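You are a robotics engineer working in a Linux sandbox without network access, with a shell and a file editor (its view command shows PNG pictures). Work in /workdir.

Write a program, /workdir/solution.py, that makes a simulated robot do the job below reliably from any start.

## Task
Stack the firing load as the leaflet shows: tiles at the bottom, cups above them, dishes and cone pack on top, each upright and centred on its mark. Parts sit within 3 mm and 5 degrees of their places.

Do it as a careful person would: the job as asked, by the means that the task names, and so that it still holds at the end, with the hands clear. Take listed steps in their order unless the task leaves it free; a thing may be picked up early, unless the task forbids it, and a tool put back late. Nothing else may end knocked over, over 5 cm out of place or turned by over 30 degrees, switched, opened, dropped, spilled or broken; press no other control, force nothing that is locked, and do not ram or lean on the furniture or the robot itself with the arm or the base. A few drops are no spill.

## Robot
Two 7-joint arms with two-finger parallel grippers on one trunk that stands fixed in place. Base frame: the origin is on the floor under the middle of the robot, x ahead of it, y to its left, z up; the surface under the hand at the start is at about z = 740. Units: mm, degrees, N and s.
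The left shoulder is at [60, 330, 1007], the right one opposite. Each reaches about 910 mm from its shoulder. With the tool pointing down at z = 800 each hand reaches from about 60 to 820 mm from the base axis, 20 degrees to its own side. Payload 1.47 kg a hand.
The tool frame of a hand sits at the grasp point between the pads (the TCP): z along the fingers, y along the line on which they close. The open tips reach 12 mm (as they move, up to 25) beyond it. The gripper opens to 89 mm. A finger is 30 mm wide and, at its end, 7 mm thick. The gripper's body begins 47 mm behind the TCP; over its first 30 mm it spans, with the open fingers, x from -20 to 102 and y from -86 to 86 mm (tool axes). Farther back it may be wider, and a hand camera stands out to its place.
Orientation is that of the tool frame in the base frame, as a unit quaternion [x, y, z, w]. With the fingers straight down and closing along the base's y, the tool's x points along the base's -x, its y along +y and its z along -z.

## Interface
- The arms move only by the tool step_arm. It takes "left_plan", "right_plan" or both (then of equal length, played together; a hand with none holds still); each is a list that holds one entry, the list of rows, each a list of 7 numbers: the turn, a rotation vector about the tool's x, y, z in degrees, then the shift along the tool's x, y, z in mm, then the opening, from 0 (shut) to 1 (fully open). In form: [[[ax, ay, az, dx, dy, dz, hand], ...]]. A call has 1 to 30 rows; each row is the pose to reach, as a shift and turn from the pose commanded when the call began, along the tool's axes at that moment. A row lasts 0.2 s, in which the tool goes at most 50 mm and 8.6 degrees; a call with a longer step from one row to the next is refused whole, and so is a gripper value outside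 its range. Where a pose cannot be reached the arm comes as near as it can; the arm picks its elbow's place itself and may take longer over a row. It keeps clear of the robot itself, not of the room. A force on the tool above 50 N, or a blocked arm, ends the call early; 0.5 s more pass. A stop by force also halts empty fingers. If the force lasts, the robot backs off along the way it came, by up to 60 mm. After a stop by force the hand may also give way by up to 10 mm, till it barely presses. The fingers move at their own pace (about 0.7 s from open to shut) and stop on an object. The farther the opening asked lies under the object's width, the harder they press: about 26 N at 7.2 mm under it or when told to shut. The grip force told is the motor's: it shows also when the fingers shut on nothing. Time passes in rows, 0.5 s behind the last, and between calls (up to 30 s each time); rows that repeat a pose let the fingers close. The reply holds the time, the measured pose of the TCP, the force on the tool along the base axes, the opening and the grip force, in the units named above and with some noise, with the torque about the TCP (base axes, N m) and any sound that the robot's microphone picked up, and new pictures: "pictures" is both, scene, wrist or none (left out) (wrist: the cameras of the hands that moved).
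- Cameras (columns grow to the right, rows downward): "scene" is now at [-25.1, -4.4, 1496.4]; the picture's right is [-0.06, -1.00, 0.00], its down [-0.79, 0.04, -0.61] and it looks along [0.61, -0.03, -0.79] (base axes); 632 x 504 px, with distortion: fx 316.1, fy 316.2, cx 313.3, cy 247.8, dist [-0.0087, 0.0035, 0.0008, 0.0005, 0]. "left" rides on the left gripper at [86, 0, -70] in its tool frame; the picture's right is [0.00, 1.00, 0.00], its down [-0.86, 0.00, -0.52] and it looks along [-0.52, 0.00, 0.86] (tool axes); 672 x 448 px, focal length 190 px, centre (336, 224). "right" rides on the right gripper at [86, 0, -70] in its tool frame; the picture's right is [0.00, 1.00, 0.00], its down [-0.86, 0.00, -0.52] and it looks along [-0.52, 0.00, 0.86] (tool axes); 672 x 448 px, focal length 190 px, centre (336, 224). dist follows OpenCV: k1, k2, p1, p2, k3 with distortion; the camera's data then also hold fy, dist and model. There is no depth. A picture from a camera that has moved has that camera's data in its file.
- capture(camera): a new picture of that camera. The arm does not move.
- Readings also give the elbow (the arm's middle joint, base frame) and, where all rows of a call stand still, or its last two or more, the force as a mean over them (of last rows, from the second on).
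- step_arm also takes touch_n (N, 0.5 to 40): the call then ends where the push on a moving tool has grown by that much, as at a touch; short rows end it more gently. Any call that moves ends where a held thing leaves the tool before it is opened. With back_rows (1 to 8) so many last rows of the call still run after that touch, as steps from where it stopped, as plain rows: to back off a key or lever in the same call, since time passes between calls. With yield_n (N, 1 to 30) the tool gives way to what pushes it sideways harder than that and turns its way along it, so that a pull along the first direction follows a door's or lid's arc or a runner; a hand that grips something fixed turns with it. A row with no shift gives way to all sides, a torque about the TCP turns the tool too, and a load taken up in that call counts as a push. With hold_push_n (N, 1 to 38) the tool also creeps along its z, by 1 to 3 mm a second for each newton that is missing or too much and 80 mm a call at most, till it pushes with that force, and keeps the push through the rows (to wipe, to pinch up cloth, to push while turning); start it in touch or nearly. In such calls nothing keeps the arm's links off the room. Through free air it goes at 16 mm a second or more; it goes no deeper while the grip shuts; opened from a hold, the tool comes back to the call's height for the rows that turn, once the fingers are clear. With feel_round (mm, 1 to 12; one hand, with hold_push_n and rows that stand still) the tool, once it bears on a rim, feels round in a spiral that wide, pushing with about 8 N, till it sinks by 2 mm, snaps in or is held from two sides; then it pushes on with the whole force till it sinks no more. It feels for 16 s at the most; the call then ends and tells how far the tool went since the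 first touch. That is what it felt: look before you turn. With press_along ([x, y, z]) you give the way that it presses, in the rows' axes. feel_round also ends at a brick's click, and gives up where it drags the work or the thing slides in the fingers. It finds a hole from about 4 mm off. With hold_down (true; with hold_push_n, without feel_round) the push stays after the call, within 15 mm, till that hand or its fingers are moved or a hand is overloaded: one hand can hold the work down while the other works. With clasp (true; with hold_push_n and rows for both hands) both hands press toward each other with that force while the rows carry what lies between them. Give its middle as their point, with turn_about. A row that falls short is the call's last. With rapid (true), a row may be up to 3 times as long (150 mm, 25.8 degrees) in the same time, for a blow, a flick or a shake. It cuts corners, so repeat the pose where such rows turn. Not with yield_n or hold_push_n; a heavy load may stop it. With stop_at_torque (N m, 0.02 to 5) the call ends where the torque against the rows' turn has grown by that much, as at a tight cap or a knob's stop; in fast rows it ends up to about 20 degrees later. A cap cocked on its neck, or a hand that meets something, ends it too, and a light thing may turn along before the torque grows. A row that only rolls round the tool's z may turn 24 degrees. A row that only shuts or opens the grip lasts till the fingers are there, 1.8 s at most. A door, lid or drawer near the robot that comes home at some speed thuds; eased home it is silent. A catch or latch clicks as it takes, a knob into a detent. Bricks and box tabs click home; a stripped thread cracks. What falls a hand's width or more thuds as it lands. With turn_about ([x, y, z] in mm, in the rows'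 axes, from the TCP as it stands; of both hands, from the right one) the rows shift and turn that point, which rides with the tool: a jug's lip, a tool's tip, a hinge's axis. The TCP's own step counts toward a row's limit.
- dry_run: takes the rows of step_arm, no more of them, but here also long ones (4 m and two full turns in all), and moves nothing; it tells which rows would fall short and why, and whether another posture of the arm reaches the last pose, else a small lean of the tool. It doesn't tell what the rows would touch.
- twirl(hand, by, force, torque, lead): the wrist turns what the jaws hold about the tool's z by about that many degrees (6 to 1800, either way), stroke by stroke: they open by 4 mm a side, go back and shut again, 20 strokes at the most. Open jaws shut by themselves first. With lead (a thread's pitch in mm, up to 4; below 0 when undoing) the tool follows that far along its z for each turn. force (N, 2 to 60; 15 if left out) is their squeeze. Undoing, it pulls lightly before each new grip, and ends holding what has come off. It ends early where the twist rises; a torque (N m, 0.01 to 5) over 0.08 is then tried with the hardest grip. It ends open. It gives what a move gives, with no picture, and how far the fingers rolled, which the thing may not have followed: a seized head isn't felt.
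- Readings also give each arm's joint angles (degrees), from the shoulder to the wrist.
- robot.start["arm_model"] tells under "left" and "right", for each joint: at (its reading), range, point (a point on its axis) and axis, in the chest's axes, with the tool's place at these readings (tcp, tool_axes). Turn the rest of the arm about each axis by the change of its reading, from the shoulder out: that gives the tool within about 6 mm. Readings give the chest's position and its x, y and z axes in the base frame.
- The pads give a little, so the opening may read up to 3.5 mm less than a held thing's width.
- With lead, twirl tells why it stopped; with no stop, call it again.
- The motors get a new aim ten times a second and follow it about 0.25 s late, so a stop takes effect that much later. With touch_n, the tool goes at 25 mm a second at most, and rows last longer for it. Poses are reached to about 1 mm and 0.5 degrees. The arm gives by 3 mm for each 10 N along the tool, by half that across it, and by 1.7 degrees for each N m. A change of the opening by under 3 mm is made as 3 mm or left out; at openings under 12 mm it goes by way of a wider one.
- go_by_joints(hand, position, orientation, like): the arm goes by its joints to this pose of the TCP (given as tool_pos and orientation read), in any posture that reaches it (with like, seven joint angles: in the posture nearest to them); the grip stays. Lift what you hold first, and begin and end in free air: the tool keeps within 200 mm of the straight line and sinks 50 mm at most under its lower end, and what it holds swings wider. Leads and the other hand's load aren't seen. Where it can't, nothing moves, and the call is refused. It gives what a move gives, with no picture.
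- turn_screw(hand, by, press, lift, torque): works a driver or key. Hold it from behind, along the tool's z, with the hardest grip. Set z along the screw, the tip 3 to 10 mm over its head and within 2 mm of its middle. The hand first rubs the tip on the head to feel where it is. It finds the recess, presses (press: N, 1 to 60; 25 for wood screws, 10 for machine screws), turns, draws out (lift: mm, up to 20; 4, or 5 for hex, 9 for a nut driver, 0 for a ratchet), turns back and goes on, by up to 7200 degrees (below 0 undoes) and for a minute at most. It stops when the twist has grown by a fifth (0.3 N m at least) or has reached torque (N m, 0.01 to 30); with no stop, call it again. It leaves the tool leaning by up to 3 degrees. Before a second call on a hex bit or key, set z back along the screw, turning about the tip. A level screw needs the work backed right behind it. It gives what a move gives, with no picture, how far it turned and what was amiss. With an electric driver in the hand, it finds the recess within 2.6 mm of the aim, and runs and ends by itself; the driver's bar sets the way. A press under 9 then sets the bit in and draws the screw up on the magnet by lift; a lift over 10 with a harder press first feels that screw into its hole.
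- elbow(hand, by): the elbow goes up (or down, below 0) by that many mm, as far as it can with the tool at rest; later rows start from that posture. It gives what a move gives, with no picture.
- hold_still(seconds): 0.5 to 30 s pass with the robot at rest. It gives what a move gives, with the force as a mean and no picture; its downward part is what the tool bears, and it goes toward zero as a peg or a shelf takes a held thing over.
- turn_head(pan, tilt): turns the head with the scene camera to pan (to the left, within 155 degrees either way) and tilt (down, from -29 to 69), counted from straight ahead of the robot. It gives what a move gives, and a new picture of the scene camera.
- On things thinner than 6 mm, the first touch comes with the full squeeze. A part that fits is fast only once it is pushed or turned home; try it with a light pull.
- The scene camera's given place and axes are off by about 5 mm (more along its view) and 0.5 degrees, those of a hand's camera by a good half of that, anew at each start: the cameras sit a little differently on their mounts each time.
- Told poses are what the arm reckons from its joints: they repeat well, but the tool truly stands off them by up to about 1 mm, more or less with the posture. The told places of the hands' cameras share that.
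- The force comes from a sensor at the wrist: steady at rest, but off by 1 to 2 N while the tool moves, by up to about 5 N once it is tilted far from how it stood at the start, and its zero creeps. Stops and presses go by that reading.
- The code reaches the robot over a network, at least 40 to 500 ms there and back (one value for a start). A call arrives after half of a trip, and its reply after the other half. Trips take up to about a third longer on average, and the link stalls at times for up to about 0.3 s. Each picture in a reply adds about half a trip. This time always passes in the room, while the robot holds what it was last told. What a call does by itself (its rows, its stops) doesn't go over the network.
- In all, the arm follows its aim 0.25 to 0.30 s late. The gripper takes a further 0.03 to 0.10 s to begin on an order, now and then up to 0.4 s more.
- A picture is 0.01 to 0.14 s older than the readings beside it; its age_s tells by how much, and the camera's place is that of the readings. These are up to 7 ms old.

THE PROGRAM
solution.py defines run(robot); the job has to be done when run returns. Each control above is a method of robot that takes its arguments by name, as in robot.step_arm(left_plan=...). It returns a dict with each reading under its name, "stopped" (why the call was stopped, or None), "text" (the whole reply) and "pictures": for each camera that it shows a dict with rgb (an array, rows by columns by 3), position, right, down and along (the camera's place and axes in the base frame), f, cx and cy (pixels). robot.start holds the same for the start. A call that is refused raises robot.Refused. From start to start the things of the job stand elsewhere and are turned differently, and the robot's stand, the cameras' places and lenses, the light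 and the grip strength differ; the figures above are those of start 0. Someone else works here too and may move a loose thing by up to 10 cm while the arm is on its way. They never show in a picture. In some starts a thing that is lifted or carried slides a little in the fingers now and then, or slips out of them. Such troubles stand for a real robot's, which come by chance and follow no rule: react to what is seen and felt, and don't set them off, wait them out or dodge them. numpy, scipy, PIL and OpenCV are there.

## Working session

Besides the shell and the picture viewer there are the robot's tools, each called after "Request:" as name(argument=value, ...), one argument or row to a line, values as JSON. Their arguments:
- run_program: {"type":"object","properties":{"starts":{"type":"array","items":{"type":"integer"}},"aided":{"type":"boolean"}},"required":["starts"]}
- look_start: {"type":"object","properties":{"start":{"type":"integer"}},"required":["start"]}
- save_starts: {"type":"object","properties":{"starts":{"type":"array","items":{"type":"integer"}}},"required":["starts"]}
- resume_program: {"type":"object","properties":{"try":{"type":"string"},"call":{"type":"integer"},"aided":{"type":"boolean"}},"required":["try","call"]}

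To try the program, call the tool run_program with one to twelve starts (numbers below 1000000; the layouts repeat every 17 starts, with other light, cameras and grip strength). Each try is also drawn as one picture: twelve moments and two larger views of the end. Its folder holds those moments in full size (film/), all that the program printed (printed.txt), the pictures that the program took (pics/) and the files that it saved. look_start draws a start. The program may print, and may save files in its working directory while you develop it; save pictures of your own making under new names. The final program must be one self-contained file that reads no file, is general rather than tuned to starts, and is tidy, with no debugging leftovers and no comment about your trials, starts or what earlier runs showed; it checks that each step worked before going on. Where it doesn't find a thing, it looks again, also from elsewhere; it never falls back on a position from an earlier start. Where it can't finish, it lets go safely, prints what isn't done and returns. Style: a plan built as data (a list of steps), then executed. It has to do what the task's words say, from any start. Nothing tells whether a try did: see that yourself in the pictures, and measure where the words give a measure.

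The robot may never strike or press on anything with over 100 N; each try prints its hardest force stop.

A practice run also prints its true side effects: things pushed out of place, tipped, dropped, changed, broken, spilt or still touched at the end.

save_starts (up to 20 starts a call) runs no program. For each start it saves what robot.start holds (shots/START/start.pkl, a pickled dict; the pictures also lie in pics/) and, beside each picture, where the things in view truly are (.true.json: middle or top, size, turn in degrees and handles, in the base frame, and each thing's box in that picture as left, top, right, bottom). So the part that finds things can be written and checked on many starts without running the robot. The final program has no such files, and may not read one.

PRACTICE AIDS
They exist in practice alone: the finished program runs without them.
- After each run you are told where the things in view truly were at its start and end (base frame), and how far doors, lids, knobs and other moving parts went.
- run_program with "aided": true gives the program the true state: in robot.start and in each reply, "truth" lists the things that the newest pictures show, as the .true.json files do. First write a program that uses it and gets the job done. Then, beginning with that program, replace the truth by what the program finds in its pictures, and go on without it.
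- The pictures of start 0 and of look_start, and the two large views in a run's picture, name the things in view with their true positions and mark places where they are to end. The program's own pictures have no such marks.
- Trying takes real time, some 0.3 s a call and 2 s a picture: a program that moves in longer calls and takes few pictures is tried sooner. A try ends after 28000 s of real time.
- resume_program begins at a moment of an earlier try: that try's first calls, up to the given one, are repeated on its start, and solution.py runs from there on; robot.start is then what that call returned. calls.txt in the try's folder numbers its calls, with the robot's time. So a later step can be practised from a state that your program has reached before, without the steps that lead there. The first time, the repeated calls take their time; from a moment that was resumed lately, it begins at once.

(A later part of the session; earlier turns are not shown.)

```bash
cd /workdir; ls; ls src dev runs; wc -l src/*; cat src/10_parts.py
```

```text
dev
pics
runs
shots
solution.py
src
start0
dev:
a.png
acc.py
b.png
base.py
bias.py
build.py
bulk01.png
bulk02.png
bulk03.png
bulk04.png
bulk05.png
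bulk06.png
bulk07.png
bulk08.png
bulk09.png
bulk10.png
bulk11.png
bulk12.png
bulk13.png
bulk14.png
bulk15.png
bulk16.png
c.png
col.py
core.py
d0.txt
d1.txt
dbg.py
det.py
dev
ex1.py
ex2.py
ex3.py
ex4.py
ex5.py
g.py
ik.py
k0.pkl
last_solution.py
lay.py
meas.py
meas2.py
meas3.py
meas4.py
mont.py
moves.py
o1.py
o2.py
o3.py
ortho0.py
runs
snaps.py
util.py

runs:
002_start1
003_start0
004_start0
006_start0
007_start0
008_start0
009_start21
009_start33
010_start1
010_start2
010_start3
010_start5
011_start10
011_start11
011_start12
011_start13
011_start14
011_start15
011_start16
011_start4
011_start6
011_start7
011_start8
011_start9

src:
10_parts.py
20_fit.py
30_hand.py
40_find.py
50_plan.py
60_job.py
  383 src/10_parts.py
  255 src/20_fit.py
  170 src/30_hand.py
  167 src/40_find.py
  124 src/50_plan.py
  243 src/60_job.py
 1342 total
"""Stacks the kiln firing load as the leaflet shows it.

The parts are found with the cameras and measured by fitting their known outlines to the
pictures.  The job is a list of steps (see PLAN); each is carried out by looking, gripping,
carrying, setting down by touch and looking again.  Lengths are in mm, angles in degrees.
"""
from dataclasses import dataclass, field

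import cv2
import numpy as np
from scipy.ndimage import gaussian_filter1d, maximum_filter1d
from scipy.spatial.transform import Rotation

# ------------------------------------------------------------------------------------------
# Poses: 4 x 4 matrices
# ------------------------------------------------------------------------------------------

UP = np.array([0.0, 0.0, 1.0])


def pose(position=(0, 0, 0), rotation=None):
    matrix = np.eye(4)
    matrix[:3, 3] = position
    if rotation is not None:
        matrix[:3, :3] = rotation
    return matrix


def turn(vector):
    return Rotation.from_rotvec(vector, degrees=True).as_matrix()


def turn_between(start, end):
    """The turn from one pose to another, as a rotation vector in the axes of the first."""
    return Rotation.from_matrix(start[:3, :3].T @ end[:3, :3]).as_rotvec(degrees=True)


def upright(x, y, z, yaw=0.0):
    return pose((x, y, z), turn(yaw * UP))


def shifted(frame, by):
    return pose(by) @ frame


def nudged(frame, twist):
    """The pose after a shift and a turn about its own origin, both along the outer axes."""
    return pose(frame[:3, 3] + twist[:3], turn(twist[3:]) @ frame[:3, :3])


def apply(frame, points):
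    return np.asarray(points, float) @ frame[:3, :3].T + frame[:3, 3]


def inverse(frame):
    return pose(-frame[:3, :3].T @ frame[:3, 3], frame[:3, :3].T)


def yaw_of(frame):
    return float(np.degrees(np.arctan2(frame[1, 0] - frame[0, 1], frame[0, 0] + frame[1, 1])))


def tilt_of(frame):
    return float(np.degrees(np.arccos(np.clip(frame[2, 2], -1, 1))))


def wrap(angle, period=360.0):
    return (angle + period / 2) % period - period / 2


def unit(vectors):
    return vectors / np.maximum(np.linalg.norm(vectors, axis=-1, keepdims=True), 1e-9)


def gap(a, b):
    """The level distance between two poses."""
    return float(np.linalg.norm(a[:2, 3] - b[:2, 3]))


# ------------------------------------------------------------------------------------------
# The parts of the kit.  A part's origin is the middle of its underside.
# ------------------------------------------------------------------------------------------

RINGS = ((-59.0, 0.0), (59.0, 0.0))
RECTANGLE = (0.0, 53.0)
PEGS = ((-78.0, 54.0), (78.0, 54.0), (0.0, -54.0))
PEG_HEIGHT = 6.0
SPIGOT_HEIGHT = 16.0
PEG_RADIUS = 4.5

# Mixes of red, green and blue in which an edge stands out.
CHANNELS = {
    "light": (0.3, 0.5, 0.2),
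    "green": (0.0, 0.6, 0.4),
    "warm": (1.5, 0.0, -1.5),
    "teal": (-1.0, 0.5, 0.5),
    "yellow": (0.5, 0.5, -1.0),
    "red": (1.2, -1.2, 0.0),
    "pink": (0.9, -1.5, 0.6),
}

# Colours, as ranges of warmth, greenness and lightness: logarithms, against the bare table's.
COLOURS = {
    "table": ((-0.07, 0.07), (-0.035, 0.035), (-0.8, 0.25)),
    "clay": ((0.12, 0.43), (-0.02, 0.06), (-0.8, 0.7)),
    "white": ((-0.04, 0.18), (-0.05, 0.04), (0.3, 9.0)),
    "teal": ((-9.0, -0.07), (0.0, 9.0), (-9.0, 9.0)),
    "yellow": ((0.34, 9.0), (0.055, 9.0), (-9.0, 9.0)),
    "brick": ((0.36, 0.8), (-0.12, 0.0), (-0.9, 0.2)),
    "pink": ((0.05, 0.6), (-9.0, -0.06), (-0.6, 9.0)),
    "green": ((-9.0, 0.5), (0.03, 9.0), (-9.0, 9.0)),
}
COLOUR_BLUR = (0.02, 0.008, 0.05)


@dataclass(frozen=True)
class Solid:
    """An upright cylinder (half_y is None) or box in a part's axes."""
    half_x: float
    half_y: float
    low: float
    high: float

    @property
    def narrow(self):
        return self.half_y or self.half_x

    def corners(self, grow=0.0):
        levels = (self.low, self.high + grow)
        if self.half_y is None:
            return np.vstack([ring(self.half_x + grow, z) for z in levels])
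        x, y = self.half_x + grow, self.half_y + grow
        return np.vstack([area((-x, x), (-y, y), z) for z in levels])

    def distance(self, points):
        """How far points are from the solid; below zero inside it."""
        if self.half_y is None:
            side = np.hypot(points[..., 0], points[..., 1]) - self.half_x
        else:
            out_x, out_y = np.abs(points[..., 0]) - self.half_x, np.abs(points[..., 1]) - self.half_y
            side = np.hypot(np.maximum(out_x, 0), np.maximum(out_y, 0)) + np.minimum(np.maximum(out_x, out_y), 0)
        end = np.maximum(points[..., 2] - self.high, self.low - points[..., 2])
        return np.hypot(np.maximum(side, 0), np.maximum(end, 0)) + np.minimum(np.maximum(side, end), 0)

    def hides(self, points, eye, grow=0.0):
        """Which of the points the solid hides from the eye."""
        ray = eye - points
        ray = np.where(np.abs(ray) < 1e-6, 1e-6, ray)
        slabs = [(2, self.low - grow, self.high + grow)]
        enter, leave = np.zeros(len(points)), np.ones(len(points))
        if self.half_y is None:
            a = (ray[:, :2] ** 2).sum(1)
            b = (ray[:, :2] * points[:, :2]).sum(1)
            c = (points[:, :2] ** 2).sum(1) - (self.half_x + grow) ** 2
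            root = np.sqrt(np.maximum(b * b - a * c, 0))
            enter, leave = np.maximum(enter, (-b - root) / a), np.minimum(leave, (-b + root) / a)
        else:
            slabs += [(0, -self.half_x - grow, self.half_x + grow), (1, -self.half_y - grow, self.half_y + grow)]
        for axis, low, high in slabs:
            one, two = (low - points[:, axis]) / ray[:, axis], (high - points[:, axis]) / ray[:, axis]
            enter, leave = np.maximum(enter, np.minimum(one, two)), np.minimum(leave, np.maximum(one, two))
        return enter < leave


@dataclass
class Edge:
    """Points on an outline, with the way along it and the way across it to its outer side.

    The style tells how the channel changes: 'falls' or 'rises' going outward, 'line' for a
    thin dark stroke, 'any' where the background decides.
    """
    points: np.ndarray
    along: np.ndarray
    outward: np.ndarray
    channel: str
    style: str

    def only(self, keep):
        return Edge(self.points[keep], self.along[keep], self.outward[keep], self.channel, self.style)


@dataclass
class Patch:
    """Level points in a part's axes that show a colour; with a weight below zero, that don't."""
    colour: str
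    weight: float
    points: np.ndarray


def area(xs, ys, z):
    return np.stack(np.meshgrid(xs, ys, [z]), -1).reshape(-1, 3).astype(float)


def ring(radius, z, count=20):
    return radius * spokes(count) + z * UP


def spokes(count):
    angles = (np.arange(count) + 0.5) * 2 * np.pi / count
    return np.column_stack([np.cos(angles), np.sin(angles), np.zeros(count)])


def circle(centre, radius, count, channel, style):
    outward = spokes(count)
    return Edge(np.asarray(centre, float) + radius * outward, np.cross(UP, outward), outward, channel, style)


def polygon(corners, z, spacing, channel, style, trim=3.0):
    """The sides of a level polygon whose corners are given anticlockwise."""
    points, along = [], []
    corners = np.column_stack([corners, np.full(len(corners), z)])
    for start, end in zip(corners, np.roll(corners, -1, axis=0)):
        length = np.linalg.norm(end - start)
        for step in np.linspace(trim, length - trim, max(2, int(length / spacing))):
            along.append((end - start) / length)
            points.append(start + step * along[-1])
    return Edge(np.array(points), np.array(along), np.cross(along, UP), channel, style)


def rectangle(centre, half_x, half_y, z, spacing, channel, style, trim=3.0):
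    corners = np.array([(1, 1), (-1, 1), (-1, -1), (1, -1)]) * (half_x, half_y) + centre
    return polygon(corners, z, spacing, channel, style, trim)


def facing(edge, eye):
    return ((eye - edge.points) * edge.outward).sum(1) > 0


def flanks(radius, low, high, eye, count, channel, style):
    """The two lines along which the side of a cylinder turns out of sight."""
    distance = np.hypot(eye[0], eye[1])
    angles = np.arctan2(eye[1], eye[0]) + np.array([-1, 1]) * np.arccos(min(radius / max(distance, 1e-6), 1))
    outward = np.repeat(np.column_stack([np.cos(angles), np.sin(angles), (0, 0)]), count, axis=0)
    points = radius * outward + np.outer(np.tile(np.linspace(low, high, count), 2), UP)
    edge = Edge(points, np.tile(UP, (2 * count, 1)), outward, channel, style)
    return edge.only(np.full(2 * count, distance > 1.3 * radius))


class Kind:
    """A sort of part: its solids, colours and outlines, and how it is gripped."""
    name = ""
    solids = ()
    patches = ()
    least_likeness = 0.6
    symmetry = 360.0      # the turn after which it looks the same; 0 for a round part
    grip_width = 0.0
    grip_turns = ()       # yaws of the hand against the part's; any for a round part
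    tip_height = 2.0      # of the fingertips over its underside when gripped
    room = 9.0            # between each open finger and the part
    max_lean = 30.0

    @property
    def height(self):
        return self.solids[-1].high

    @property
    def reach(self):
        return float(np.hypot(self.solids[0].half_x, self.solids[0].half_y or 0.0))

    def edges(self, eye):
        raise NotImplementedError


class Shelf(Kind):
    grip_width, grip_turns, tip_height, room, max_lean = 24.0, (0.0, 180.0), 2.0, 7.0, 20.0

    def __init__(self, name, half_x, half_y, thickness, slotted):
        self.name, self.slotted = name, slotted
        self.solids = (Solid(half_x, half_y, 0.0, thickness),)
        slots = area((-14, 0, 14), (-28, -21, 21, 28), thickness)
        self.patches = (
            Patch("white", 0.2, area((-78, -59, -40, 40, 59, 78), (-16, 0, 16), thickness)),
            Patch("white", 0.15, area((-20, -10, 0, 10, 20), (49, 57), thickness)),
            Patch("clay", 0.15, area((-22, -14, 14, 22), (-49, -57), thickness)),
            Patch("clay", 0.2, area((-90, -62, -44, 44, 62, 90), (-64, -44, 44, 64), thickness)),
            Patch("table" if slotted else "clay", 0.15, slots),
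            Patch("clay" if slotted else "table", -0.3, slots),
            Patch("table", 0.15, rectangle((0, 0), half_x + 9, half_y + 9, thickness, 15.0, "", "").points))
        self.marks = [circle((*centre, thickness), 27.3, 48, "green", "line") for centre in RINGS]
        self.marks.append(rectangle(RECTANGLE, 27.9, 11.4, thickness, 4.0, "green", "line"))
        self.marks.append(rectangle((0, 0), half_x - 0.3, half_y - 0.3, thickness, 8.0, "light", "falls"))
        if slotted:
            self.marks += [rectangle((0, y), 23.0, 12.4, thickness, 5.0, "light", "rises") for y in (-24.5, 24.5)]

    def edges(self, eye):
        return self.marks


class Prop(Kind):
    symmetry, grip_width = 0.0, 24.0

    def __init__(self, name, shoulder):
        self.name, self.shoulder = name, shoulder
        self.solids = (Solid(12.0, None, 0.0, shoulder), Solid(PEG_RADIUS, None, shoulder, shoulder + SPIGOT_HEIGHT))
        self.tip_height = max(4.0, shoulder - 36.0)
        levels = (4.0, shoulder / 2, shoulder - 2.0)
        self.patches = ([Patch("clay", weight, ring(7.0, z, 8)) for z, weight in zip(levels, (0.4, 0.3, 0.6))]
                        + [Patch("clay", -0.35, ring(21.0, z)) for z in levels]
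                        + [Patch("clay", -0.3, ring(7.0, shoulder + 28.0, 8))])

    def edges(self, eye):
        body, spigot = self.solids
        foot = circle((0, 0, 0.5), body.half_x, 28, "warm", "falls")
        rim = circle((0, 0, body.high), body.half_x, 28, "warm", "falls")
        shoulder = circle((0, 0, body.high), body.half_x - 0.3, 28, "light", "any")
        tip = circle((0, 0, spigot.high), spigot.half_x - 1.1, 14, "light", "any")
        return [foot.only(facing(foot, eye)), rim.only(~facing(rim, eye)), shoulder, tip.only(~facing(tip, eye)),
                flanks(body.half_x, 2.0, body.high - 1.5, eye, int(body.high / 3), "warm", "falls"),
                flanks(spigot.half_x, spigot.low + 2.0, spigot.high - 2.5, eye, 5, "light", "any")]


class Pot(Kind):
    symmetry = 0.0

    def __init__(self, name, radius, height, channel, tip_height):
        self.name, self.channel, self.tip_height = name, channel, tip_height
        self.solids = (Solid(radius, None, 0.0, height),)
        self.grip_width = 2 * radius
        self.patches = (Patch(channel, 1.3, ring(radius - 2.0, height)), Patch(channel, -1.0, ring(8.0, height, 8)),
                        Patch(channel, -0.4, ring(radius + 12.0, height)))

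    def edges(self, eye):
        radius, height = self.solids[0].half_x, self.height
        foot = circle((0, 0, 5.5), radius - 1.6, 40, self.channel, "falls")
        rim = circle((0, 0, height + 0.7), radius - 0.2, 40, self.channel, "falls")
        return [foot.only(facing(foot, eye)), rim.only(~facing(rim, eye)),
                circle((0, 0, height + 0.3), radius - 3.9, 40, self.channel, "rises"),
                flanks(radius - 0.3, 8.0, height - 2.0, eye, int(height / 5), self.channel, "falls")]


class Tile(Kind):
    name, symmetry, grip_width, grip_turns, tip_height = "tile", 90.0, 46.0, (0.0, 90.0, 180.0, 270.0), 2.2
    solids = (Solid(23.0, 23.0, 0.0, 9.0),)
    patches = (Patch("pink", 0.6, ring(9.5, 9.0)), Patch("white", 0.4, area((-18, 18), (-18, 18), 9.0)),
               Patch("white", -0.4, rectangle((0, 0), 28.0, 28.0, 9.0, 8.0, "", "").points))
    max_lean = 25.0

    def __init__(self):
        angles = np.arange(16) * np.pi / 8
        radii = np.tile((18.3, 13.6), 8)
        star = np.column_stack([radii * np.cos(angles), radii * np.sin(angles)])
        self.marks = [rectangle((0, 0), 23.0, 23.0, self.height, 3.5, "light", "falls"),
                      polygon(star, self.height, 2.5, "pink", "falls", trim=2.3),
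                      circle((0, 0, self.height), 4.6, 12, "yellow", "falls")]

    def edges(self, eye):
        return self.marks


class ConePack(Kind):
    name, grip_width, grip_turns, tip_height = "cone pack", 18.0, (0.0, 180.0), 2.5
    solids = (Solid(24.0, 9.0, 0.0, 12.0), Solid(18.0, 3.0, 12.0, 36.0))
    patches = (Patch("brick", 1.1, area(np.linspace(-20, 20, 9), (-5, 5), 6.0)),
               Patch("brick", -1.1, rectangle((0, 0), 32.0, 17.0, 6.0, 6.0, "", "").points),
               Patch("pink", 0.1, area((-15,), (0,), 19.0)), Patch("green", 0.1, area((15,), (0,), 19.0)))
    max_lean = 25.0

    def edges(self, eye):
        bar = self.solids[0]
        foot = rectangle((0, 0), bar.half_x - 0.8, bar.half_y - 0.7, 0.5, 2.2, "red", "falls", trim=2.5)
        top = rectangle((0, 0), bar.half_x - 0.6, bar.half_y - 0.7, bar.high + 0.3, 2.2, "red", "falls", trim=2.5)
        return [foot.only(facing(foot, eye)), top.only(~facing(top, eye))]


BASE = Shelf("bottom shelf", 100.0, 75.0, 14.0, slotted=False)
SHELF = Shelf("slotted shelf", 95.0, 70.0, 10.0, slotted=True)
SHORT_PROP = Prop("short prop", 26.0)
TALL_PROP = Prop("tall prop", 56.0)
CUP = Pot("cup", 23.0, 44.0, "teal", 18.0)
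DISH = Pot("dish", 27.0, 20.0, "yellow", 3.0)
TILE = Tile()
CONES = ConePack()
KIT = {BASE: 1, SHELF: 2, SHORT_PROP: 3, TALL_PROP: 3, TILE: 2, CUP: 2, DISH: 2, CONES: 1}


@dataclass(eq=False)
class Thing:
    """A part and where it is believed to be."""
    kind: Kind
    pose: np.ndarray
    stacked: bool = False
```

```bash
cd /workdir; cat src/20_fit.py src/30_hand.py
```

```text
# ------------------------------------------------------------------------------------------
# Pictures, and fitting a part's outlines to them
# ------------------------------------------------------------------------------------------

SLIDE = np.eye(6)[[0, 1]]
SLIDE_AND_TURN = np.eye(6)[[0, 1, 5]]
LEVEL = np.eye(6)[[0, 1, 2, 5]]
FREE = np.eye(6)
PROFILE_STEP = 0.5


class Picture:
    """A picture with its camera.  `mount` is shared by all pictures of one camera: the shift
    and turn, in the camera's axes, by which it truly stands off its told pose."""

    def __init__(self, data, mount, hand=None, blockers=()):
        self.rgb = np.asarray(data["rgb"], np.uint8)[..., :3]
        self.focal = np.array([data["f"], data.get("fy", data["f"])], float)
        self.centre = np.array([data["cx"], data["cy"]], float)
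        self.lens = np.array([[self.focal[0], 0, self.centre[0]], [0, self.focal[1], self.centre[1]], [0, 0, 1]])
        if data.get("dist") is not None:
            self.rgb = cv2.undistort(self.rgb, self.lens, np.asarray(data["dist"], float))
        left, _, right = np.linalg.svd(np.column_stack([data["right"], data["down"], data["along"]]))
        self.told = pose(data["position"], left @ right)
        self.mount, self.hand, self.blockers = mount, hand, blockers
        self.height, self.width = self.rgb.shape[:2]
        self.cache = {}

    @property
    def camera(self):
        return self.told @ pose(self.mount[:3], turn(self.mount[3:]))

    @property
    def eye(self):
        return self.camera[:3, 3]

    def project(self, points):
        local = apply(inverse(self.camera), points)
        return local[..., :2] / np.maximum(local[..., 2:], 1e-3) * self.focal + self.centre

    def ground(self, pixels, z):
        """Where the rays through the pixels meet a level plane."""
        flat = (np.asarray(pixels, float) - self.centre) / self.focal
        rays = np.concatenate([flat, np.ones(flat.shape[:-1] + (1,))], -1) @ self.camera[:3, :3].T
        return self.eye + rays * (z - self.eye[2]) / np.minimum(rays[..., 2:], -1e-3)

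    def blank(self, image, corners):
        """Sets to zero the pixels on which a convex body with these corners shows."""
        if apply(inverse(self.camera), corners)[:, 2].min() > 5.0:
            cv2.fillConvexPoly(image, cv2.convexHull(np.round(self.project(corners)).astype(np.int32)), 0)

    def channel(self, name):
        if name not in self.cache:
            self.cache[name] = self.rgb.astype(np.float32) @ np.array(CHANNELS[name], np.float32)
        return self.cache[name]

    def sees(self, points, others=(), margin=3.0):
        """Which points are in the picture and hidden neither by the hand nor by other things."""
        pixels = self.project(points)
        seen = (pixels > margin).all(1) & (pixels < (self.width - margin, self.height - margin)).all(1)
        screens = list(self.blockers) + [(t.pose, solid) for t in others for solid in t.kind.solids]
        eye = self.eye
        for frame, solid in screens:
            back = inverse(frame)
            seen &= ~solid.hides(apply(back, points), apply(back, eye), -0.3)
        return seen


def sample(image, pixels):
    pixels = np.asarray(pixels, np.float32)
    return cv2.remap(image, pixels[..., 0], pixels[..., 1], cv2.INTER_LINEAR, borderMode=cv2.BORDER_REPLICATE)


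class Trace:
    """The visible outline points of a part in one picture, and how much the picture looks like
    the edge in question at each offset across the outline."""

    def __init__(self, picture, kind, frame, others, span):
        self.picture = picture
        eye = apply(inverse(frame), picture.eye)
        edges = [e for e in kind.edges(eye) if len(e.points)]
        local = np.vstack([e.points for e in edges])
        group = np.concatenate([np.full(len(e.points), i) for i, e in enumerate(edges)])
        points = apply(frame, local)
        along = np.vstack([e.along for e in edges]) @ frame[:3, :3].T
        outward = np.vstack([e.outward for e in edges]) @ frame[:3, :3].T
        seen = picture.sees(points + 0.8 * outward, others)
        for solid in kind.solids:
            seen &= ~solid.hides(local, eye, -1.0)
        self.total = len(local)
        self.local, points, group = local[seen], points[seen], group[seen]
        self.pixels = picture.project(points)
        tangent = unit(picture.project(points + 0.1 * along[seen]) - self.pixels)
        self.normal = tangent[:, ::-1] * (1, -1)
        away = ((picture.project(points + 0.1 * outward[seen]) - self.pixels) * self.normal).sum(1)
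        self.normal *= np.where(away < 0, -1.0, 1.0)[:, None]
        half = int(np.ceil(span / PROFILE_STEP)) + 6
        offsets = np.arange(-half, half + 1) * PROFILE_STEP
        response = np.zeros((len(points), len(offsets)))
        for index, edge in enumerate(edges):
            rows = group == index
            if rows.any():
                line = self.pixels[rows, None] + offsets[:, None] * self.normal[rows, None]
                image = picture.channel(edge.channel)
                profile = sum(sample(image, line + side * tangent[rows, None]) for side in (-1, 0, 1)) / 3
                response[rows] = self.respond(profile, edge.style)
        self.offsets, self.response = offsets[5:-5], response[:, 5:-5]

    @staticmethod
    def respond(profile, style):
        if style == "line":
            return 6.0 * gaussian_filter1d(profile, 2.0, order=2)
        slope = 2.0 * gaussian_filter1d(profile, 1.6, order=1)
        return {"rises": slope, "falls": -slope, "any": np.abs(slope)}[style]

    def across(self, frame):
        """How far the outline points lie across the traced outline when the part has that pose."""
        return ((self.picture.project(apply(frame, self.local)) - self.pixels) * self.normal).sum(1)

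    def slopes(self, frame, twists):
        return np.column_stack([(self.across(nudged(frame, 0.01 * t)) - self.across(frame)) / 0.01 for t in twists])

    def peaks(self, within):
        """Offset and weight of the best edge near each point."""
        response = self.response
        summit = np.zeros_like(response, bool)
        summit[:, 1:-1] = (response[:, 1:-1] >= response[:, :-2]) & (response[:, 1:-1] > response[:, 2:])
        merit = np.where(summit, np.sqrt(np.maximum(response, 0)), 0) * np.exp(-0.5 * (self.offsets / within) ** 2)
        best = np.clip(merit.argmax(1), 1, len(self.offsets) - 2)
        rows = np.arange(len(best))
        before, top, after = (response[rows, best + i] for i in (-1, 0, 1))
        fine = np.clip(0.5 * (before - after) / np.minimum(before - 2 * top + after, -1e-6), -1, 1)
        return self.offsets[best] + PROFILE_STEP * fine, np.where(summit[rows, best], edge_weight(top), 0.0)


def edge_weight(response):
    strength = np.maximum(response, 0) ** 2
    return strength / (strength + 3.0 ** 2)


@dataclass
class Fit:
    pose: np.ndarray
    match: float      # the share of the visible outline that lies on an edge in the pictures
    seen: float       # how many whole outlines' worth was visible

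    def good(self, match=0.5, seen=0.3):
        return self.match >= match and self.seen >= seen


def search(kind, frame, pictures, twists, spans, others=()):
    """The pose, on a grid along the twists, at which the outlines meet the most edges."""
    axes = [np.linspace(-span, span, 2 * min(int(np.ceil(span / 0.7)), 14 if len(spans) < 3 else 9) + 1)
            for span in spans]
    grid = np.stack(np.meshgrid(*axes, indexing="ij"), -1).reshape(-1, len(axes))
    score = -0.5 * ((grid / spans) ** 2).sum(1)
    for picture in pictures:
        scale = picture.focal[0] / np.linalg.norm(picture.eye - frame[:3, 3])
        trace = Trace(picture, kind, frame, others, 2.5 * scale * max(spans) + 2)
        if len(trace.local):
            merit = maximum_filter1d(np.log1p(np.maximum(trace.response, 0) ** 2 / 9.0), 2, axis=1)
            moves = (trace.slopes(frame, twists) @ grid.T - trace.offsets[0]) / PROFILE_STEP
            columns = np.clip(np.ceil(moves), 0, len(trace.offsets) - 1).astype(int)
            score += np.take_along_axis(merit, columns, 1).sum(0)
    return nudged(frame, grid[score.argmax()] @ twists)


def fit(kind, frame, pictures, twists=None, spans=None, others=(), stiffness=0.02):
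    """Moves a part along the given twists till its outlines lie on the pictures' edges.
    With spans, it first searches that far along each of the leading twists."""
    if twists is None:
        twists = SLIDE_AND_TURN if kind.symmetry else SLIDE
    if spans is not None:
        spans = np.array(spans[:len(twists)], float)
        frame = search(kind, frame, pictures, twists[:len(spans)], spans, others)
    moved = np.zeros(len(twists))
    for within in (2.0, 1.5, 1.0, 1.0):
        traces = [Trace(picture, kind, frame, others, 3.0) for picture in pictures]
        seen = sum(len(t.local) / t.total for t in traces)
        traces = [t for t in traces if len(t.local)]
        if not traces:
            return Fit(frame, 0.0, 0.0)
        offsets, weights = (np.concatenate(part) for part in zip(*(t.peaks(within) for t in traces)))
        slopes = np.vstack([t.slopes(frame, twists) for t in traces])
        step = robust_step(slopes, offsets, weights, within / 2, np.full(len(twists), stiffness), moved)
        frame, moved = nudged(frame, step @ twists), moved + step
    match = np.mean((np.abs(offsets - slopes @ step) < 0.9) * np.minimum(2 * weights, 1))
    return Fit(frame, float(match), seen)


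def robust_step(slopes, offsets, weights, scale, stiffness, moved):
    """Least squares that discounts outliers, with a spring on each unknown."""
    step = np.zeros(slopes.shape[1])
    for _ in range(5):
        trust = weights / (1 + ((offsets - slopes @ step) / scale) ** 2)
        step = np.linalg.solve(slopes.T @ (trust[:, None] * slopes) + np.diag(stiffness),
                               slopes.T @ (trust * offsets) - stiffness * moved)
    return step


def calibrate(pictures, shelves, things, table_z):
    """Finds how the cameras truly sit on the hands, and the table's height, from the shelves as
    seen in many poses.  Moves the mounts and the things, and returns the height."""
    mounts = list({id(p.mount): p.mount for p in pictures}.values())
    first_shelf, first_picture = 1 + 6 * len(mounts), 1 + 6 * len(mounts) + 3 * len(shelves)
    spread = [0.7] + [4.0, 4.0, 4.0, 0.5, 0.5, 0.5] * len(mounts) + [20.0] * 3 * len(shelves) + [0.3] * 3 * len(pictures)
    stiffness = 0.6 / np.square(spread)
    moved = np.zeros(len(spread))
    for span, within in ((10.0, None), (6.0, None), (4.0, 2.0), (3.0, 1.5), (3.0, 1.0), (3.0, 1.0)):
        rows, offsets, weights = [], [], []
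        for p, picture in enumerate(pictures):
            m = next(i for i, mount in enumerate(mounts) if mount is picture.mount)
            for s, shelf in enumerate(shelves):
                others = [t for t in things if t is not shelf]
                frame = shelf.pose
                if within is None:
                    alone = fit(shelf.kind, frame, [picture], LEVEL[[0, 1, 3, 2]], (span, span, 2.0), others)
                    if not alone.good(0.6, 0.4):
                        continue
                    frame = alone.pose
                trace = Trace(picture, shelf.kind, frame, others, 4.0)
                if len(trace.local) < 0.3 * trace.total:
                    continue
                offset, weight = trace.peaks(within or 1.0)
                if np.mean((np.abs(offset) < 2.0) * weight) < 0.35:
                    continue
                here = trace.across(shelf.pose)
                slopes = trace.slopes(shelf.pose, FREE)
                row = np.zeros((len(offset), len(spread)))
                row[:, 0] = slopes[:, 2]
                for i in range(6):
                    picture.mount[i] += 0.01
                    row[:, 1 + 6 * m + i] = (trace.across(shelf.pose) - here) / 0.01
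                    picture.mount[i] -= 0.01
                row[:, first_shelf + 3 * s:first_shelf + 3 * s + 3] = slopes[:, [0, 1, 5]]
                row[:, first_picture + 3 * p:first_picture + 3 * p + 3] = slopes[:, :3]
                rows.append(row)
                offsets.append(offset - here)
                weights.append(weight)
        if not rows:
            break
        step = robust_step(np.vstack(rows), np.concatenate(offsets), np.concatenate(weights),
                           (within or 6.0) / 2, stiffness, moved)
        moved[:first_picture] += step[:first_picture]
        table_z += step[0]
        for m, mount in enumerate(mounts):
            mount += step[1 + 6 * m:7 + 6 * m]
        for thing in things:
            thing.pose = shifted(thing.pose, step[0] * UP)
        for s, shelf in enumerate(shelves):
            shelf.pose = nudged(shelf.pose, step[first_shelf + 3 * s:first_shelf + 3 * s + 3] @ SLIDE_AND_TURN)
    note("calibrated", table_z, *mounts, len(rows), step[first_picture:].std())  # DBG
    return table_z


# ------------------------------------------------------------------------------------------
# The hands
# ------------------------------------------------------------------------------------------

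FULL_OPENING = 88.7
FINGERS_DOWN = np.diag([-1.0, 1.0, -1.0])
ARM_LENGTH = 649.0            # from the shoulder to the wrist, stretched
WRIST_BACK, WRIST_ASIDE = 247.0, 76.0
ROLL_RANGE = (-8.0, 325.0)    # of the hand's yaw against the bearing from its shoulder
EASY_POSTURE = [-100.0, 35.0, 120.0, 120.0, -25.0, 85.0, -135.0]   # in it no joint's stop limits the reach ahead


class Setback(Exception):
    """Something did not go as it should; the step is begun anew after a fresh look."""


def tool_axes(yaw, lean=0.0):
    """Fingers down, leaning about the closing line; above zero the camera's side goes down."""
    return turn(yaw * UP) @ FINGERS_DOWN @ turn((0, -lean, 0))


def tool_yaw(frame):
    return yaw_of(frame[:3, :3] @ FINGERS_DOWN)


def tip_reach(opening):
    """How far the fingertips reach beyond the TCP; they swing on links."""
    return np.sqrt(55.0 ** 2 - (opening / 2 - 8.9) ** 2) - 29.6


def gripper_boxes(opening):
    """The gripper as boxes in the tool's axes: (x from, x to, y from, y to, z from, z to)."""
    tip, inner = tip_reach(opening), opening / 2
    finger = [(-15.0, 15.0, inner, inner + 7.0, tip - 38.0, tip),
              (-9.0, 9.0, inner + 7.0, inner + 13.0, tip - 38.0, tip - 9.0),
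              (-15.0, 15.0, inner + 2.0, inner + 22.0, tip - 60.0, tip - 38.0),
              (-15.0, 15.0, inner + 22.0, inner + 36.0, tip - 70.0, tip - 50.0)]
    mirrored = [(x0, x1, -y1, -y0, z0, z1) for x0, x1, y0, y1, z0, z1 in finger]
    return finger + mirrored + [(-22.0, 26.0, -inner - 44.0, inner + 44.0, -77.0, -47.0)]


def gripper_points(opening):
    """Points all over the gripper, its camera and the wrist behind them."""
    boxes = gripper_boxes(opening) + [(26.0, 104.0, -26.0, 26.0, -77.0, -47.0),
                                      (-42.0, 104.0, -42.0, 42.0, -170.0, -77.0),
                                      (-24.0, 24.0, -72.0, 72.0, -110.0, -77.0)]
    points = []
    for box in boxes:
        spacing = 8.0 if box[5] > -40 else 16.0 if box[5] > -60 else 32.0
        axes = [np.linspace(box[i], box[i + 1], int((box[i + 1] - box[i]) / spacing) + 2) for i in (0, 2, 4)]
        grid = np.stack(np.meshgrid(*axes), -1).reshape(-1, 3)
        on_edge = (np.isclose(grid, box[0::2]) | np.isclose(grid, box[1::2]))
        points.append(grid[(on_edge.sum(1) > 1) | np.isclose(grid[:, 2], box[5])])
    return np.vstack(points)


class Hand:
    """One arm: its readings, straight moves of its tool, its grip and its camera."""

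    def __init__(self, robot, name):
        self.robot, self.name = robot, name
        self.side = 1.0 if name == "left" else -1.0
        self.mount = np.zeros(6)
        self.asked = FULL_OPENING
        self.read(robot.start)
        self.aim = self.pose
        chest = pose(robot.start["chest position"], np.array(robot.start["chest axes"], float).T)
        self.shoulder = apply(chest, robot.start["arm_model"][name]["point"][0])
        self.held = None        # the thing in the fingers
        self.in_hand = None     # its pose in the tool's axes

    def read(self, reply):
        self.pose = pose(reply[self.name + "_tool_pos"],
                         Rotation.from_quat(reply[self.name + "_orientation"]).as_matrix())
        self.opening = float(reply[self.name + "_gripper_width"])
        self.force = np.array(reply[self.name + "_wrist_force"], float)
        self.joints = list(reply[self.name + "_joint angles"])
        self.stopped = reply.get("stopped")

    def picture(self, data):
        blockers = []
        for x0, x1, y0, y1, z0, z1 in gripper_boxes(self.opening):
            frame = self.pose @ pose(((x0 + x1) / 2, (y0 + y1) / 2, 0))
            blockers.append((frame, Solid((x1 - x0) / 2 + 1.0, (y1 - y0) / 2 + 1.0, z0 - 1.0, z1 + 1.0)))
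        return Picture(data, self.mount, self, blockers)

    def look(self):
        return self.picture(self.robot.capture(camera=self.name)["pictures"][self.name])

    def roll(self, frame):
        """The tool's yaw, unwrapped in the way that the wrist turns."""
        bearing = np.degrees(np.arctan2(*(frame[:2, 3] - self.shoulder[:2])[::-1]))
        middle = np.mean(ROLL_RANGE)
        against = wrap(self.side * (tool_yaw(frame) - bearing) - middle) + middle
        return bearing + self.side * against, against

    def spare_reach(self, frame):
        """By how much the arm could still stretch at this pose; below zero it is out of reach."""
        if not ROLL_RANGE[0] <= self.roll(frame)[1] <= ROLL_RANGE[1]:
            return -1000.0
        to_wrist = frame[:3, 3] - WRIST_BACK * frame[:3, 2] - self.shoulder
        along = to_wrist @ frame[:3, 2]
        aside = np.linalg.norm(to_wrist - along * frame[:3, 2]) - WRIST_ASIDE
        return ARM_LENGTH - float(np.hypot(along, aside))

    def between(self, start, end, speed, spin):
        """Poses, one a row, on the straight way from one pose to another."""
        yaws = self.roll(start)[0], self.roll(end)[0]
        tilts = [turn(-yaw * UP) @ frame[:3, :3] for yaw, frame in zip(yaws, (start, end))]
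        swing = Rotation.from_matrix(tilts[0].T @ tilts[1]).as_rotvec(degrees=True)
        shift = end[:3, 3] - start[:3, 3]
        angle = np.hypot(yaws[1] - yaws[0], np.linalg.norm(swing))
        count = int(np.ceil(max(np.linalg.norm(shift) / speed, angle / spin, 1e-6)))
        return [pose(start[:3, 3] + t * shift, turn((yaws[0] + t * (yaws[1] - yaws[0])) * UP) @ tilts[0] @ turn(t * swing))
                for t in np.arange(1, count + 1) / count]

    def play(self, frames, **options):
        """Runs through the poses; False if the robot ended the move early."""
        while frames:
            rows = []
            for frame in frames[:30]:
                spin = turn_between(self.aim, frame)
                if np.linalg.norm(spin) > 160:
                    break
                shift = apply(inverse(self.aim), frame[:3, 3])
                rows.append([*map(float, spin), *map(float, shift), float(self.asked / FULL_OPENING)])
            self.read(self.robot.step_arm(**{self.name + "_plan": [rows]}, **options))
            reached, frames = frames[len(rows) - 1], frames[len(rows):]
            error = np.concatenate([self.pose[:3, 3] - reached[:3, 3], reached[:3, :3] @ turn_between(reached, self.pose)])
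            if self.stopped:
                note(self.name, "stopped:", self.stopped, self.pose[:3, 3], self.force)  # DBG
                self.aim = self.pose
                return False
            # Rows count from the pose last asked for, so only a part of the error is taken over.
            self.aim = nudged(reached, 0.4 * error)
            if np.linalg.norm(error[:3]) > 5 or np.linalg.norm(error[3:]) > 3:
                note(self.name, "fell short", error)  # DBG
                self.aim, self.stopped = self.pose, "it fell short"
                return False
        return True

    def move(self, *targets, speed=35.0, spin=7.5, **options):
        frames, start = [], self.aim
        for target in targets:
            frames += self.between(start, target, speed, spin)
            start = target
        return self.play(frames + [start], **options)

    def go(self, *targets, **options):
        if not self.move(*targets, **options):
            raise Setback(f"the {self.name} hand stopped on its way: {self.stopped}")

    def ease(self, frame):
        """Goes by the joints to a pose in free air, and takes up the easy posture there."""
        self.read(self.robot.go_by_joints(hand=self.name, position=frame[:3, 3].tolist(), like=EASY_POSTURE,
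                                          orientation=Rotation.from_matrix(frame[:3, :3]).as_quat().tolist()))
        self.aim = self.pose

    def settle(self, target, within=0.45):
        """Goes to a pose nearby, and corrects till it is there."""
        for _ in range(4):
            self.go(target, speed=8.0, spin=2.0)
            if gap(self.pose, target) < within and np.linalg.norm(turn_between(self.pose, target)) < 0.4:
                return

    def grip(self, opening):
        self.asked = float(np.clip(opening, 0, FULL_OPENING))
        return self.play([self.aim] * 2)
```

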